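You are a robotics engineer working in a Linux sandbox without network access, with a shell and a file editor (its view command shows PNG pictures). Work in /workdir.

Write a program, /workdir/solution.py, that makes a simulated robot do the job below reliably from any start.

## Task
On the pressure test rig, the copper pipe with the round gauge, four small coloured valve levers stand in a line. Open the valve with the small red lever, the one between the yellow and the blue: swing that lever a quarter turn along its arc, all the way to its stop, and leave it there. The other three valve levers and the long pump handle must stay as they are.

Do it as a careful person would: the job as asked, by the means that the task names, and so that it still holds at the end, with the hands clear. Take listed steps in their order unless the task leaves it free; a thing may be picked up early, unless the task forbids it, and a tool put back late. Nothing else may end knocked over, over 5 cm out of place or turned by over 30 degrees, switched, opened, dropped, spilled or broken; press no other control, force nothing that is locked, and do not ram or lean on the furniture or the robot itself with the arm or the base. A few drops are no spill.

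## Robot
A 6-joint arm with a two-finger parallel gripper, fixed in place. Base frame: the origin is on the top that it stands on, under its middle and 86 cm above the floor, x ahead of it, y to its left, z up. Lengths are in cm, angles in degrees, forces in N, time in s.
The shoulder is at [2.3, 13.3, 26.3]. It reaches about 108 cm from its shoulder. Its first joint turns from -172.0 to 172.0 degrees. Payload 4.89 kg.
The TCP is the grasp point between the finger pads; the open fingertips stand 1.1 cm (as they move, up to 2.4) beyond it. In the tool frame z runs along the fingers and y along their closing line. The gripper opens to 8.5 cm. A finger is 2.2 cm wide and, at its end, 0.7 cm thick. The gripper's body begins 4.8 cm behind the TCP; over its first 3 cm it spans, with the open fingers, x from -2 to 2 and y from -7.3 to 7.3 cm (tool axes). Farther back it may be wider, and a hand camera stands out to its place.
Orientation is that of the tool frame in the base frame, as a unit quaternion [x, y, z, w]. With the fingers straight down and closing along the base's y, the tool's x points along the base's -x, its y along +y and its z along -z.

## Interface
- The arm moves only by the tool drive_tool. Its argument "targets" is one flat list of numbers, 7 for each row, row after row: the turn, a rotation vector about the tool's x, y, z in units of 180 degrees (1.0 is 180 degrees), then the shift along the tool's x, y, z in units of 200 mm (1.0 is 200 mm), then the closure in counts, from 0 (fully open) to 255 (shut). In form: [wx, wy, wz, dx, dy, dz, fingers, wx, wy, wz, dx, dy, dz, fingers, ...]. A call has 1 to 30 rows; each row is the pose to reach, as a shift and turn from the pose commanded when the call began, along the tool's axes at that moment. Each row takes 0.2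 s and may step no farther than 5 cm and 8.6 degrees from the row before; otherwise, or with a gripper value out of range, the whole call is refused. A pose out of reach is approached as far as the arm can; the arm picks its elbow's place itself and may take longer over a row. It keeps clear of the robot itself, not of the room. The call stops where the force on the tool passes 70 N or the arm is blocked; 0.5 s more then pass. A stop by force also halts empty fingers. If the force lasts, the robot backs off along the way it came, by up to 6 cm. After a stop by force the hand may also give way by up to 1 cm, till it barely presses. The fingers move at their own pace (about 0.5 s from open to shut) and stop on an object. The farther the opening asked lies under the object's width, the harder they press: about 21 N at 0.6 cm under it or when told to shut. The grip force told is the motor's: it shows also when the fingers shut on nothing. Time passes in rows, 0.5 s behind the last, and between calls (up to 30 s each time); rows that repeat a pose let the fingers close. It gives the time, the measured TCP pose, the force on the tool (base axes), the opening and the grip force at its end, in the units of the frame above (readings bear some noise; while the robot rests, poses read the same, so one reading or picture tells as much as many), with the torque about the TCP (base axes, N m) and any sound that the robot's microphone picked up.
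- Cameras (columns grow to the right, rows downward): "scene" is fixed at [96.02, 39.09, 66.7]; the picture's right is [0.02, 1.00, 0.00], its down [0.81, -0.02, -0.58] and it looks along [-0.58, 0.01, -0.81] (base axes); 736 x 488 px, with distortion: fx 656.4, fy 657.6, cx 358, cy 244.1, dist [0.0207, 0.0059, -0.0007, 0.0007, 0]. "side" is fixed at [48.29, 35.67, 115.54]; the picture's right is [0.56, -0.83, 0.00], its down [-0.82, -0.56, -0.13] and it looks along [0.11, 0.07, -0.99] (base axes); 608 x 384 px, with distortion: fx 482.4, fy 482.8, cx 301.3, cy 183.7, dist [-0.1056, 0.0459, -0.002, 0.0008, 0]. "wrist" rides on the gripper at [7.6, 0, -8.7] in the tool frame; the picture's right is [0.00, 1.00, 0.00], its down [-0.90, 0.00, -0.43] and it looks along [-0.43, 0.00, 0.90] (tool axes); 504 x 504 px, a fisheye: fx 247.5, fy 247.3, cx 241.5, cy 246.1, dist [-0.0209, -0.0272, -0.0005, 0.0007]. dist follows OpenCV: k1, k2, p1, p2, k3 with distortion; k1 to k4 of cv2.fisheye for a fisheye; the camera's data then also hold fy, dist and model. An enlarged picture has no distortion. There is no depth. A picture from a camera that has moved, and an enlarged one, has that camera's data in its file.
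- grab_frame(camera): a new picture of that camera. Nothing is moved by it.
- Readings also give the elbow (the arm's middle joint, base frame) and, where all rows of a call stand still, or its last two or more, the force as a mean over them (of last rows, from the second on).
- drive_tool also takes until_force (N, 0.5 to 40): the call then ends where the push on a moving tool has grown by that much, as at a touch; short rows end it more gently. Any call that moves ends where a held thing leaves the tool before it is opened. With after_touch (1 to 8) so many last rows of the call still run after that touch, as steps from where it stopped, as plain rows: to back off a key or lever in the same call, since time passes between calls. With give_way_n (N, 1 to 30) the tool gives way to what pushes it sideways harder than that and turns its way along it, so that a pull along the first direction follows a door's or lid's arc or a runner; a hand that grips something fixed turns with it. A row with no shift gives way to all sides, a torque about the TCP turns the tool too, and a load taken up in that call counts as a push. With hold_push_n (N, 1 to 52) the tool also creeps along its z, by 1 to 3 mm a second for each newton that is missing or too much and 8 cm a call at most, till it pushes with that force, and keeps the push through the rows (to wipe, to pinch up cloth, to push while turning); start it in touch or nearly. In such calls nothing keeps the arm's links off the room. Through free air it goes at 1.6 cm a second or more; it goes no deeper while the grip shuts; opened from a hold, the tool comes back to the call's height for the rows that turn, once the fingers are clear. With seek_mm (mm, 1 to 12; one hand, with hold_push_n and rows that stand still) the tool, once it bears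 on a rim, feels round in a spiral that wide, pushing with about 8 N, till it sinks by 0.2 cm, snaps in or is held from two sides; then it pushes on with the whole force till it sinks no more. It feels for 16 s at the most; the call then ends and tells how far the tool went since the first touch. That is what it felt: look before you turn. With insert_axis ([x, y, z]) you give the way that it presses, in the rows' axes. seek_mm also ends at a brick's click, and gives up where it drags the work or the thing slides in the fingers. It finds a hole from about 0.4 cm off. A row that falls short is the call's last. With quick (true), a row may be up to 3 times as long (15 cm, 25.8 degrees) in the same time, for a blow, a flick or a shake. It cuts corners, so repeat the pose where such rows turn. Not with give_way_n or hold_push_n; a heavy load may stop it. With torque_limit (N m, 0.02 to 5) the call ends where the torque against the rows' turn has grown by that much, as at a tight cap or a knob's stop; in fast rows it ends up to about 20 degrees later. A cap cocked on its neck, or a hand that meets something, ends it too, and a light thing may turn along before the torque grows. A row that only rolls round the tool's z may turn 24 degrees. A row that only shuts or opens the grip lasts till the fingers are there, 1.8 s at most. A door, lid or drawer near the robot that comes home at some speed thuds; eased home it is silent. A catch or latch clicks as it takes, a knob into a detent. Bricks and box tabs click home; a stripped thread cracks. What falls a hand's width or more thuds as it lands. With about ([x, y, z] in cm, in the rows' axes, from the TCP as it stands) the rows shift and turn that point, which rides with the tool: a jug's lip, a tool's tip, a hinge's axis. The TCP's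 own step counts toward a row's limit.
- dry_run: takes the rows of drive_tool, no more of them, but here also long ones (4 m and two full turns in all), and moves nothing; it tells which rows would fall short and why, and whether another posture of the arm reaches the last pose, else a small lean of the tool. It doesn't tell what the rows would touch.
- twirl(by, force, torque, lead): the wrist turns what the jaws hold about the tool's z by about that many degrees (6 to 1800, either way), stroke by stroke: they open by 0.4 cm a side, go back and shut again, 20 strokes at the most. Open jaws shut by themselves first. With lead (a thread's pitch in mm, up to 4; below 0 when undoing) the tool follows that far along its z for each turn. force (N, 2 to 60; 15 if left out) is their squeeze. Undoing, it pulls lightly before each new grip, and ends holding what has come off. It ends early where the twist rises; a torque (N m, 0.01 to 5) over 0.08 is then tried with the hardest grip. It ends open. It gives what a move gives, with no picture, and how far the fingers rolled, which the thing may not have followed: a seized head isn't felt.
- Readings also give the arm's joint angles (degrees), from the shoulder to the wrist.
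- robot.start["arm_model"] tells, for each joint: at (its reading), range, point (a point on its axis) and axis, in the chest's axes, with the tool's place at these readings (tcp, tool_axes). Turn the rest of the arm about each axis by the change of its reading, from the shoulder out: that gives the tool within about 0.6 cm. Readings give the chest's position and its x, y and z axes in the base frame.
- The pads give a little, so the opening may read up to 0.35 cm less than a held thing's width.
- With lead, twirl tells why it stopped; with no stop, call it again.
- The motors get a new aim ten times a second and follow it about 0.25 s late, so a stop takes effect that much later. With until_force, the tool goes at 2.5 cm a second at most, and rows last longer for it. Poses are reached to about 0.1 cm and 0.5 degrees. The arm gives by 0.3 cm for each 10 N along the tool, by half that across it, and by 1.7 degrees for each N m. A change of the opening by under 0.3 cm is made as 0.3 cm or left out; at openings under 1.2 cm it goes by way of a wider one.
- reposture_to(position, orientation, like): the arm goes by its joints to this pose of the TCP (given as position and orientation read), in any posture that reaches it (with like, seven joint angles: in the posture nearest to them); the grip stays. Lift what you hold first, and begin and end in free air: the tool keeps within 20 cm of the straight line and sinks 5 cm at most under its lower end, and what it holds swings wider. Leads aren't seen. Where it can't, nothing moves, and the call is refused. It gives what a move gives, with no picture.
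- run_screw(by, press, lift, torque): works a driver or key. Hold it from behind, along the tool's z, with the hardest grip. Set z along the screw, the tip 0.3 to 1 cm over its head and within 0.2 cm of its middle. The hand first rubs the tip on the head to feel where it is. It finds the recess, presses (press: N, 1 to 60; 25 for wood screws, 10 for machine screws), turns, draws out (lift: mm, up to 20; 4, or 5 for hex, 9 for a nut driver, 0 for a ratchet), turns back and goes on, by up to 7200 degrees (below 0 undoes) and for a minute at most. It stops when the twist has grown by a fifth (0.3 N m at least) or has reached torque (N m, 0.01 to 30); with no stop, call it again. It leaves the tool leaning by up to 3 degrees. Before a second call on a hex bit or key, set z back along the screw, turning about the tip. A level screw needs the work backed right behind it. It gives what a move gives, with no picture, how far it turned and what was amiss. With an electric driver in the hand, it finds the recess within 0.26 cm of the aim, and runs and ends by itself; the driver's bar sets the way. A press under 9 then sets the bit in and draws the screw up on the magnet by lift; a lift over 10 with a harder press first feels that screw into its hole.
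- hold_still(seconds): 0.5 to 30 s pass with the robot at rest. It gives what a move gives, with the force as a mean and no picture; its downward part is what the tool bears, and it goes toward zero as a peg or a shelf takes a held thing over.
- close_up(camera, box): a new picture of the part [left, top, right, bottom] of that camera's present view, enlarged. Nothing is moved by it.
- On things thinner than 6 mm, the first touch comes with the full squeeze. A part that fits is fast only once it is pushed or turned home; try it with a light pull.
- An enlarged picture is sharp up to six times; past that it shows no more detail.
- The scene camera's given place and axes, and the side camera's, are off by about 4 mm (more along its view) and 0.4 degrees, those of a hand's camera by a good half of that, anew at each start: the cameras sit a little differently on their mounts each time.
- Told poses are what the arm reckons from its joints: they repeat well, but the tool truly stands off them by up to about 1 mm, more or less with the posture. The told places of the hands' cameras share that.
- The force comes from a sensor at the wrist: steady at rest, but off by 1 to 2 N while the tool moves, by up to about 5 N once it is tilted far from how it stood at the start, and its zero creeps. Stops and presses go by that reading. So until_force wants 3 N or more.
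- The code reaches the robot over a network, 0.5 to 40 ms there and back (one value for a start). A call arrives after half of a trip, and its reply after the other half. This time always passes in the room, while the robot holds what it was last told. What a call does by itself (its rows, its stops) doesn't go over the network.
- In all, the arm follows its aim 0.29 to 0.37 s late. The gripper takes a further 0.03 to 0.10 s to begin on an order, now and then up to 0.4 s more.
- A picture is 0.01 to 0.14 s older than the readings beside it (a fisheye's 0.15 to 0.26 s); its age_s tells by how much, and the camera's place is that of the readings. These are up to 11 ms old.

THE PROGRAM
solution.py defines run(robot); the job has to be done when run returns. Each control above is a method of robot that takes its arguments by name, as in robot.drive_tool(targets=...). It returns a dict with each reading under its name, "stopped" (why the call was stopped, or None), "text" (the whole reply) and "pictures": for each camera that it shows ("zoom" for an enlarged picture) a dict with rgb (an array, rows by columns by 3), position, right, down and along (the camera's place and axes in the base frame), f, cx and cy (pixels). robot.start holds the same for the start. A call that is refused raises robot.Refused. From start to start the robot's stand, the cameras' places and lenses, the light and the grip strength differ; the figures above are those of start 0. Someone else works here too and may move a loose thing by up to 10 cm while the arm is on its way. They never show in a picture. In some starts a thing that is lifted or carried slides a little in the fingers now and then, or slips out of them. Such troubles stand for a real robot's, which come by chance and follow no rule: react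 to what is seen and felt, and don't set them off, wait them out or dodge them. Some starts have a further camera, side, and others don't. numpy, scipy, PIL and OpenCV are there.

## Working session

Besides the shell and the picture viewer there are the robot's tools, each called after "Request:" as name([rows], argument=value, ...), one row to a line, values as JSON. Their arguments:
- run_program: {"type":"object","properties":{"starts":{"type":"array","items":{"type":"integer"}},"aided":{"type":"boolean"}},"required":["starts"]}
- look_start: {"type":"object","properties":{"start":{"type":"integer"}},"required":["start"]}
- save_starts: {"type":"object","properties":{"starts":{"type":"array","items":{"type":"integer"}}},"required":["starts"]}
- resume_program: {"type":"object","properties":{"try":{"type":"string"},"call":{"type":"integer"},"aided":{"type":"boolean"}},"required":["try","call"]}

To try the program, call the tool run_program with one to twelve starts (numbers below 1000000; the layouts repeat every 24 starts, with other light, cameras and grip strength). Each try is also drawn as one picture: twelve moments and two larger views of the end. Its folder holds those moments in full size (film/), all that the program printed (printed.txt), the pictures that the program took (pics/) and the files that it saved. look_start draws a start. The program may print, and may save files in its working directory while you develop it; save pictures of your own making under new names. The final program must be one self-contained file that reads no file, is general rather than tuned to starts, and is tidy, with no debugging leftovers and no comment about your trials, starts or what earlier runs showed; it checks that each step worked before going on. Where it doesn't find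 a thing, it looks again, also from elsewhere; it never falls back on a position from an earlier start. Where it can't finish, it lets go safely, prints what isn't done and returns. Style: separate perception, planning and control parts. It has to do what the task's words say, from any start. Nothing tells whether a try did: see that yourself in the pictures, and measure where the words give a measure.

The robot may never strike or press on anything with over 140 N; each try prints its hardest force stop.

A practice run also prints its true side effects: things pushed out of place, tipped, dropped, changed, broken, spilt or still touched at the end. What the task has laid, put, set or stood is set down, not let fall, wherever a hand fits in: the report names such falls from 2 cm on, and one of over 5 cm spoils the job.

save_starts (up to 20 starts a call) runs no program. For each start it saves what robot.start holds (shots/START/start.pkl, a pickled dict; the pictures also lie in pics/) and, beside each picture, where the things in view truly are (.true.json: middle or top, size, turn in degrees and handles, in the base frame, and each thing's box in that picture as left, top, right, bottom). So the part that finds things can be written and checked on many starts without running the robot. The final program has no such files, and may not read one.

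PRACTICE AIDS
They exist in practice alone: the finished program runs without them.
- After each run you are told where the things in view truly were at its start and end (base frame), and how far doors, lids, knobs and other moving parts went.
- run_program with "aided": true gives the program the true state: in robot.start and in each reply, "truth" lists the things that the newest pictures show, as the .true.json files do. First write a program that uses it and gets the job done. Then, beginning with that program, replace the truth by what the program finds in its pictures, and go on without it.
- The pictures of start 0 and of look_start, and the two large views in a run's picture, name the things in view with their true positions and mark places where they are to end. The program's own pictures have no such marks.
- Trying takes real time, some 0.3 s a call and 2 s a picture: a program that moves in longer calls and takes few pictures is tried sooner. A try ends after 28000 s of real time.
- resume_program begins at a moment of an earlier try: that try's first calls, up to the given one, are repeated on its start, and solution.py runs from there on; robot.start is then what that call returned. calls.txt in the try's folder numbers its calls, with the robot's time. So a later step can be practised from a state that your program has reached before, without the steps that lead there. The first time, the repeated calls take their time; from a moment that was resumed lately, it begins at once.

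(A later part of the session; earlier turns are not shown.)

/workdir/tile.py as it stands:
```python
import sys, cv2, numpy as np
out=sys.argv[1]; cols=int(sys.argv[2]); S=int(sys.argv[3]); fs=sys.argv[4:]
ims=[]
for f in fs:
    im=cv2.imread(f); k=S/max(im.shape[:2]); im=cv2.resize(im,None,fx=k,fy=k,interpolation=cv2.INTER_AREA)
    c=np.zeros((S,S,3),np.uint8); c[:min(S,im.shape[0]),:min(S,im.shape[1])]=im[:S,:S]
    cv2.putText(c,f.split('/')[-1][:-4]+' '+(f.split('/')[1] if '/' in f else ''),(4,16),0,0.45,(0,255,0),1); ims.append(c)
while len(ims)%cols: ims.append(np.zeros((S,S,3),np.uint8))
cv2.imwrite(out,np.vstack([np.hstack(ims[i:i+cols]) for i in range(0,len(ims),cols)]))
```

Request:
run_program(starts=[1], aided=true)

```text
start 1: the program ran to its end; ended at 56 s after 55 calls; force stops 0; side effects: none; picture: runs/004_start1/film.png
truly, at the start (base frame, cm): sink port valve middle [82.0, -7.3, 1.4], turned to 0.0 degrees (shut 0.0, open 90.0)
truly, at the end (base frame, cm): sink port valve middle [83.3, -6.0, 1.4], turned to 90.0 degrees (shut 0.0, open 90.0); bleed valve middle [83.3, 4.0, 1.4], turned to 90.0 degrees (shut 0.0, open 90.0); fridge port valve middle [82.0, -17.3, 1.4], turned to 0.0 degrees (shut 0.0, open 90.0); test gauge needle middle [83.2, 13.8, 8.2], turned to -0.0 degrees (shut 0.0, open 272.0); dishwasher port valve middle [82.0, -27.3, 1.4], turned to 0.0 degrees (shut 0.0, open 90.0); test pump lever middle [75.3, 25.0, 12.9], turned to -0.0 degrees (shut 0.0, open 22.0)
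truly, parts that move: sink port valve turns from 0 (shut) to 90 (open) degrees: 0 at the start, 0 to 90 on the way, 90 at the end; fridge port valve turns from 0 (shut) to 90 (open) degrees: 0 at the start, 0 to 0 on the way, 0 at the end; bleed valve turns from 0 (shut) to 90 (open) degrees: 90 at the start, 90 to 90 on the way, 90 at the end; dishwasher port valve turns from 0 (shut) to 90 (open) degrees: 0 at the start, 0 to 0 on the way, 0 at the end; test pump lever turns from 0 (shut) to 22 (open) degrees: -0 at the start, -0 to -0 on the way, -0 at the end; test gauge needle turns from 0 (shut) to 272 (open) degrees: -0 at the start, -0 to -0 on the way, -0 at the end
 -0.1, 0.4] T [0.03, 0.06, -0.01] 0.0 23.4 None [0.0] []
still 30.6 [81.98, -8.17, 5.96] yaw -90.2 F [0.3, 0.0, 0.4] T [0.01, 0.04, -0.01] 0.0 23.6 None [0.0] []
touch 33.5 [82.08, -8.22, 4.22] yaw -89.7 F [0.4, 0.0, 1.0] T [0.02, 0.07, 0.01] 0.0 18.6 stopped in row 12: the force on the tool changed by as much as was asked; the commanded pose now lies on the row's line, as far along as the tool got [0.0] ["stopped in row 12: the force on the tool changed by as much as was asked; the commanded pose now lies on the row's line, as far along as the tool got"]
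rest 34.5 [82.08, -8.22, 4.23] yaw -89.7 F [0.3, -0.2, 0.8] T [0.03, 0.05, 0.01] 0.0 19.3 None [0.0] ['mean force: [0.36, -0.11, 0.87]']
up 35.3 [81.91, -8.19, 5.96] yaw -90.2 F [0.3, 0.2, 0.2] T [-0.02, 0.05, -0.02] 0.0 23.2 None [0.0] []
open 36.8 [82.05, -8.19, 6.03] yaw -90.2 F [0.1, 0.0, 0.0] T [-0.01, 0.03, -0.02] 3.0 0.0 None [0.0] []
down 38.6 [82.01, -8.18, 3.19] yaw -89.7 F [0.2, 0.0, 0.4] T [0.02, 0.03, 0.0] 3.0 0.0 None [0.0] []
grip 40.0 [82.0, -8.17, 3.21] yaw -90.0 F [0.8, 2.8, 0.7] T [-0.16, 0.11, 0.13] 1.4 28.5 None [-0.0] []
turn 41.3 [82.34, -8.15, 3.21] yaw -81.2 F [-1.0, 2.2, 0.9] T [-0.11, 0.0, -0.12] 1.4 29.2 None [8.8] []
turn 42.5 [82.67, -8.11, 3.23] yaw -72.4 F [1.1, 1.7, 0.6] T [0.03, 0.19, -0.14] 1.4 28.9 None [17.5] []
turn 43.8 [82.97, -7.97, 3.22] yaw -63.3 F [1.0, 1.6, 0.8] T [0.2, -0.02, -0.17] 1.4 29.1 None [26.6] []
turn 45.0 [83.29, -7.78, 3.23] yaw -54.4 F [0.8, 1.5, 1.1] T [-0.03, 0.06, -0.1] 1.4 28.4 None [35.6] []
turn 46.2 [83.56, -7.55, 3.22] yaw -45.2 F [2.8, 2.7, 0.1] T [0.02, 0.11, -0.11] 1.4 28.3 None [44.8] []
turn 47.4 [83.75, -7.3, 3.21] yaw -36.3 F [1.8, 2.9, 0.7] T [0.01, -0.15, -0.2] 1.4 29.1 None [53.7] []
turn 48.6 [83.95, -7.02, 3.22] yaw -27.7 F [2.6, 2.5, 0.7] T [-0.06, -0.1, -0.15] 1.4 29.0 None [62.4] []
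turn 49.9 [84.1, -6.72, 3.22] yaw -18.6 F [2.2, 3.0, 0.5] T [0.03, 0.27, -0.17] 1.4 28.6 None [71.3] []
turn 51.1 [84.18, -6.35, 3.22] yaw -9.5 F [0.3, 2.3, 0.6] T [-0.06, -0.06, -0.12] 1.4 28.8 None [80.5] []
turn 52.3 [84.22, -5.98, 3.21] yaw -0.2 F [3.9, 0.9, 0.5] T [0.14, 0.05, -0.15] 1.4 28.8 None [89.7] []
turn 54.0 [84.1, -5.97, 3.21] yaw 7.3 F [2.5, -7.5, 0.3] T [0.06, 0.22, -0.91] 1.68 29.0 None [90.0] []
open 55.4 [84.09, -5.98, 3.21] yaw 7.1 F [0.1, -0.2, 0.4] T [0.05, 0.01, -0.01] 3.0 0.0 None [90.0] ['mean force: [0.3, -0.3, 0.5]']
up 56.4 [84.13, -5.74, 11.27] yaw 8.9 F [-0.4, 0.0, 0.5] T [0.02, -0.04, -0.02] 3.0 0.1 None [90.0] []
```

```bash
cd /workdir; head -9 runs/004_start1/printed.txt | cut -c1-200; ls runs/004_start1/pics/*.png | tr '\n' ' '; python3 tile.py mine/t.png 4 450 runs/004_start1/pics/*zoom.png $(ls runs/004_start1/pics/*wrist.png | tail -5)
```

```text
v 8.4 [81.98, -7.66, 8.46] yaw 90.0 F [0.0, 0.2, 0.2] T [-0.02, 0.0, 0.0] 8.52 0.0 None [0.0] []
v 11.4 [82.05, -0.76, 7.51] yaw 90.0 F [0.0, 0.1, 0.7] T [-0.02, -0.01, -0.01] 8.52 0.0 None [0.0] []
v 16.4 [81.95, -7.62, 17.43] yaw 0.1 F [-0.1, 0.4, 0.2] T [-0.04, 0.0, -0.01] 8.52 0.0 None [0.0] []
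v 18.6 [82.04, -7.66, 8.54] yaw 0.1 F [0.3, 0.1, 0.5] T [0.0, 0.05, 0.0] 8.52 0.0 None [0.0] []
v 20.7 [88.98, -7.69, 7.41] yaw -0.5 F [0.0, 0.1, 0.4] T [-0.01, 0.0, 0.0] 8.52 0.1 None [0.0] []
v 24.8 [82.09, -7.75, 8.53] yaw -89.8 F [0.7, 0.2, 0.3] T [-0.01, 0.11, -0.01] 8.52 0.1 None [0.0] []
v 27.1 [81.97, -14.75, 7.56] yaw -89.8 F [0.0, 0.2, 0.3] T [-0.02, 0.01, 0.0] 8.52 0.1 None [0.0] []
above 29.8 [81.98, -8.16, 5.96] yaw -90.2 F [0.4, -0.1, 0.4] T [0.03, 0.06, -0.01] 0.0 23.4 None [0.0] []
still 30.6 [81.98, -8.17, 5.96] yaw -90.2 F [0.3, 0.0, 0.4] T [0.01, 0.04, -0.01] 0.0 23.6 None [0.0] []
runs/004_start1/pics/000_scene.png runs/004_start1/pics/000_side.png runs/004_start1/pics/000_wrist.png runs/004_start1/pics/005_wrist.png runs/004_start1/pics/006_zoom.png runs/004_start1/pics/009_wrist.png runs/004_start1/pics/010_zoom.png runs/004_start1/pics/014_wrist.png runs/004_start1/pics/015_zoom.png runs/004_start1/pics/018_wrist.png runs/004_start1/pics/019_zoom.png runs/004_start1/pics/023_wrist.png runs/004_start1/pics/024_zoom.png runs/004_start1/pics/027_wrist.png runs/004_start1/pics/028_zoom.png runs/004_start1/pics/032_wrist.png runs/004_start1/pics/033_zoom.png runs/004_start1/pics/036_wrist.png runs/004_start1/pics/044_wrist.png runs/004_start1/pics/046_wrist.png runs/004_start1/pics/060_wrist.png runs/004_start1/pics/064_wrist.png 
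```

View /workdir/mine/t.png

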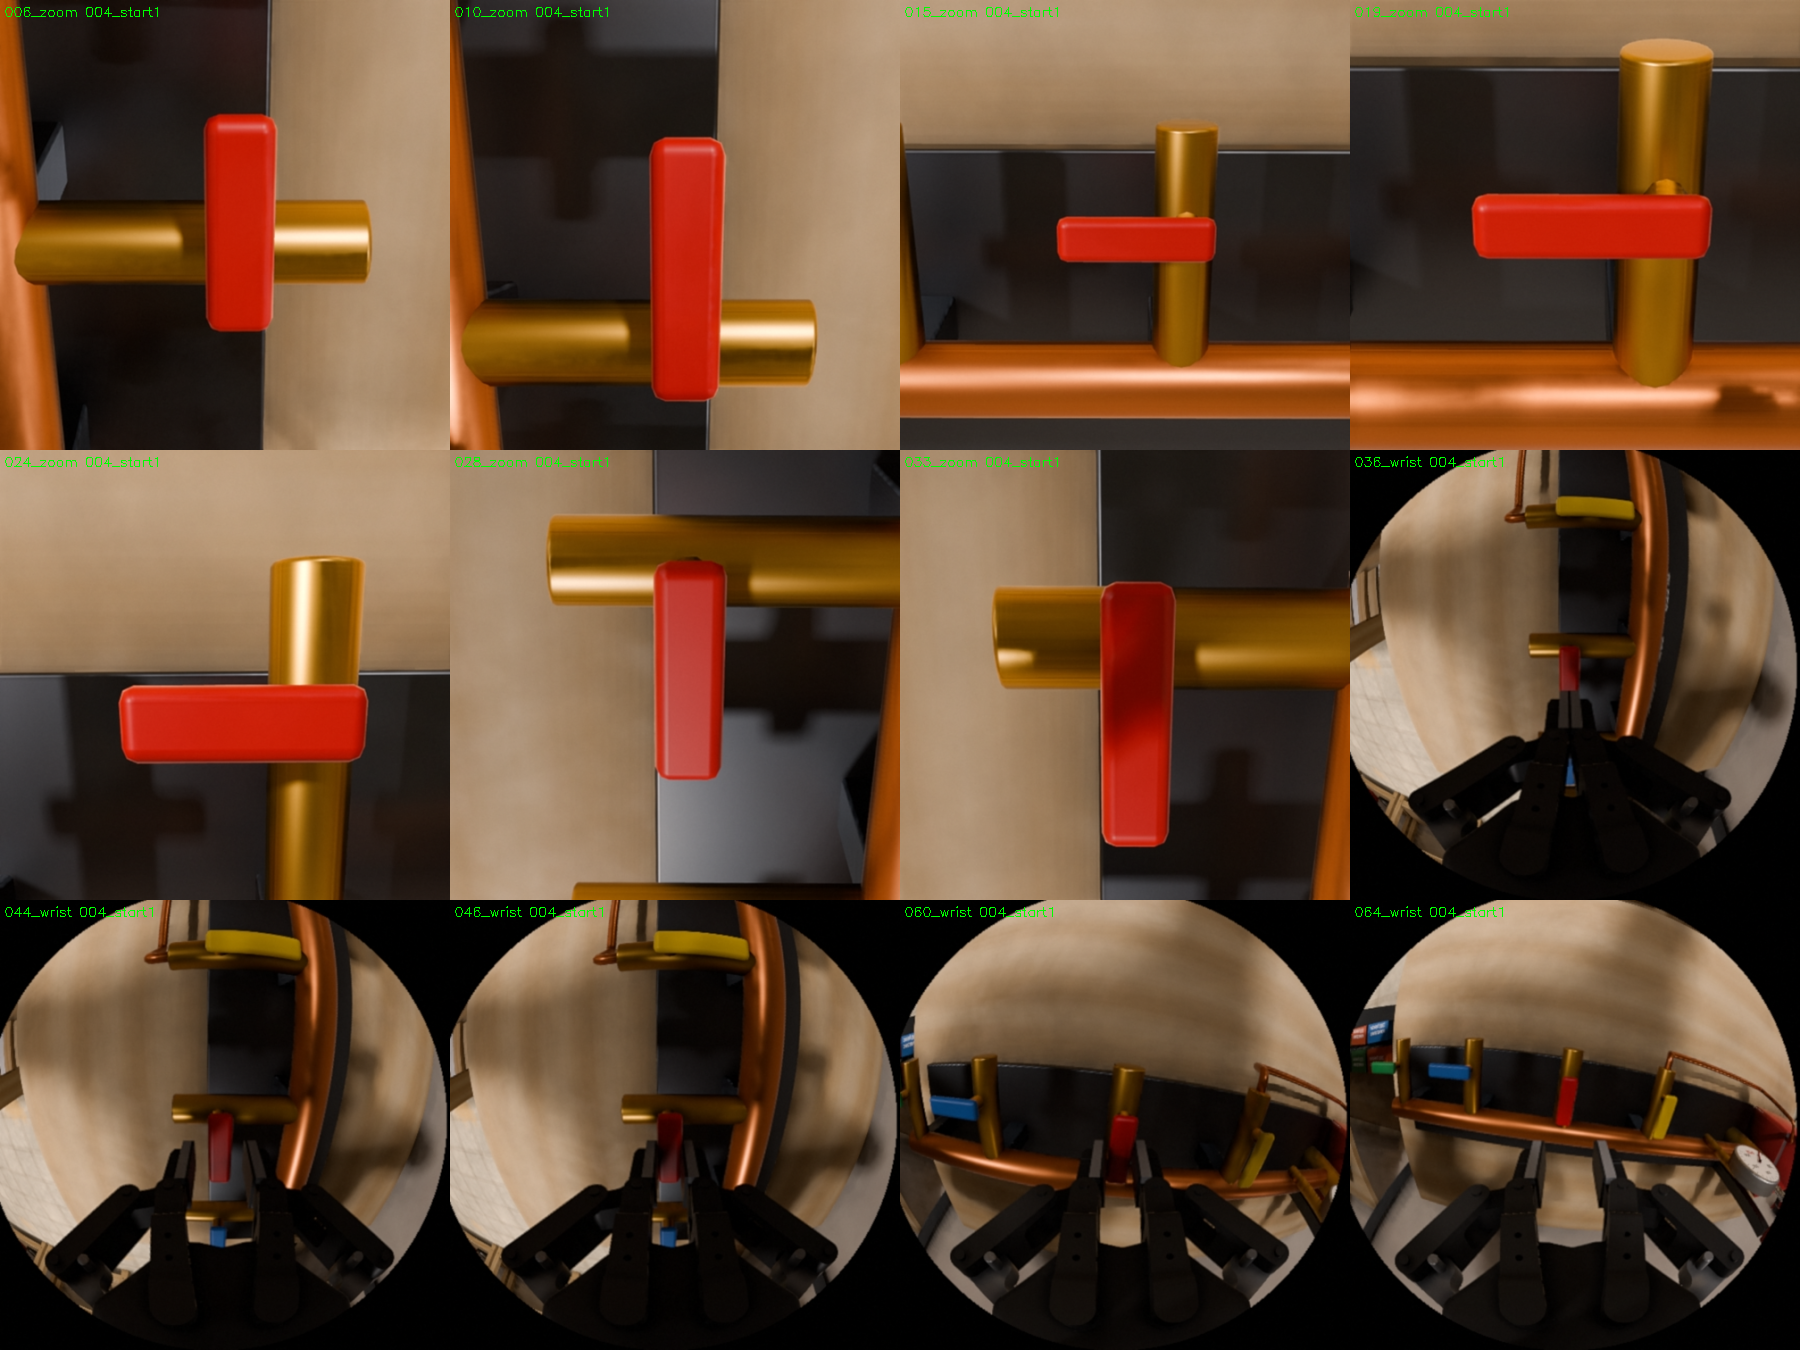

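```bash
cd /workdir; cat > fit1.py <<'E'
import pickle, numpy as np, cv2
from scipy.optimize import least_squares
from scipy.spatial.transform import Rotation as Rot
np.set_printoptions(suppress=True,linewidth=150)
def mask(rgb):
    f=cv2.GaussianBlur(rgb.astype(np.float32),(0,0),1.0)
    r,g,b=f[...,0],f[...,1],f[...,2]
    s=(r-g)-1.5*np.maximum(g-b,0)      # red, not orange
    s=s/(r+20)
    m=(s>0.2).astype(np.uint8)
    m=cv2.morphologyEx(m,cv2.MORPH_OPEN,np.ones((5,5)))
    n,l,st,c=cv2.connectedComponentsWithStats(m)
    k=1+np.argmax(st[1:,4]); 
    return (l==k).astype(np.uint8),s
vis=[]
for run,x0,true in [('003_start0',[67,49.1,1.5,-np.pi/4],[65.76,50.2]),('004_start1',[82,-7.7,1.5,-np.pi/2],[82,-6])]:
    shots=pickle.load(open(f'runs/{run}/shots.pkl','rb'))
    zs=[s[1]['pictures']['zoom'] for s in shots if s[0]=='z']
    V=[]
    for z in zs:
        m,s=mask(z['rgb']); ys,xs=np.nonzero(m)
        im=z['rgb'][:,:,::-1].copy(); cv2.drawContours(im,cv2.findContours(m,0,1)[0],-1,(0,255,0),1)
        vis.append(np.vstack([im,cv2.cvtColor(np.clip(s*255,0,255).astype(np.uint8),cv2.COLOR_GRAY2BGR)]))
        P=np.c_[(xs-z['cx'])/z['f'],(ys-z['cy'])/z['f']]
        a=np.radians(np.arange(0,360,7.5)); d=np.c_[np.cos(a),np.sin(a)]
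        s=(P@d.T).max(0)+0.5/z['f']
        n=np.c_[d,-s]; n/=np.linalg.norm(n,axis=1)[:,None]
        V.append((n,np.array([z['right'],z['down'],z['along']]),np.array(z['position'])))
    def res(x):
        c=x[:3]; E=Rot.from_euler('z',x[3]).as_matrix(); half=x[4:7]; r=x[7]; off=x[8:11]; rot=x[11:14]
        out=[]
        for n,A,C in V:
            N=Rot.from_rotvec(rot).apply(n)@A
            out.append(N@(c-C-off@A)+np.abs(N@E)@(half-r)+r)
        return np.r_[np.concatenate(out)/0.05,off/0.25,rot/0.004]
    s=least_squares(res,np.r_[x0,2.3,.6,.3,.1,np.zeros(6)]); print(s.x.round(3),np.degrees(s.x[3]),s.fun.std())
    print(np.sqrt(np.diag(np.linalg.inv(s.jac.T@s.jac))).round(3))
    print((s.fun[:48*len(V)].reshape(-1,48)*.05).std(1).round(3),(s.fun[:48*len(V)].reshape(-1,48)*.05).mean(1).round(3))
cv2.imwrite('mine/t.png',np.hstack([cv2.resize(v,(330,660)) for v in vis[::2]]))
E
python3 fit1.py
```

```text
[67.005 49.048  1.699 -0.782  2.43   0.72   0.3    0.323  0.233  0.046  0.028  0.013 -0.    -0.004] -44.785539575736315 0.6025600234889108
[0.006 0.007 0.249 0.003 0.012 0.012 0.027 0.033 0.026 0.109 0.226 0.001 0.001 0.001]
[0.017 0.037 0.019 0.02  0.01 ] [-0.028  0.001  0.025  0.003 -0.001]
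[82.01  -7.647  1.145 -1.572  2.432  0.709  0.345  0.332 -0.256 -0.247 -0.182 -0.005  0.001  0.001] -90.07186508857662 0.35332355666656773
[0.004 0.005 0.247 0.002 0.01  0.009 0.03  0.028 0.02  0.107 0.221 0.001 0.001 0.001]
[0.011 0.012 0.011 0.01  0.009 0.008 0.012] [ 0.003  0.008 -0.027 -0.007 -0.001  0.018  0.006]
```

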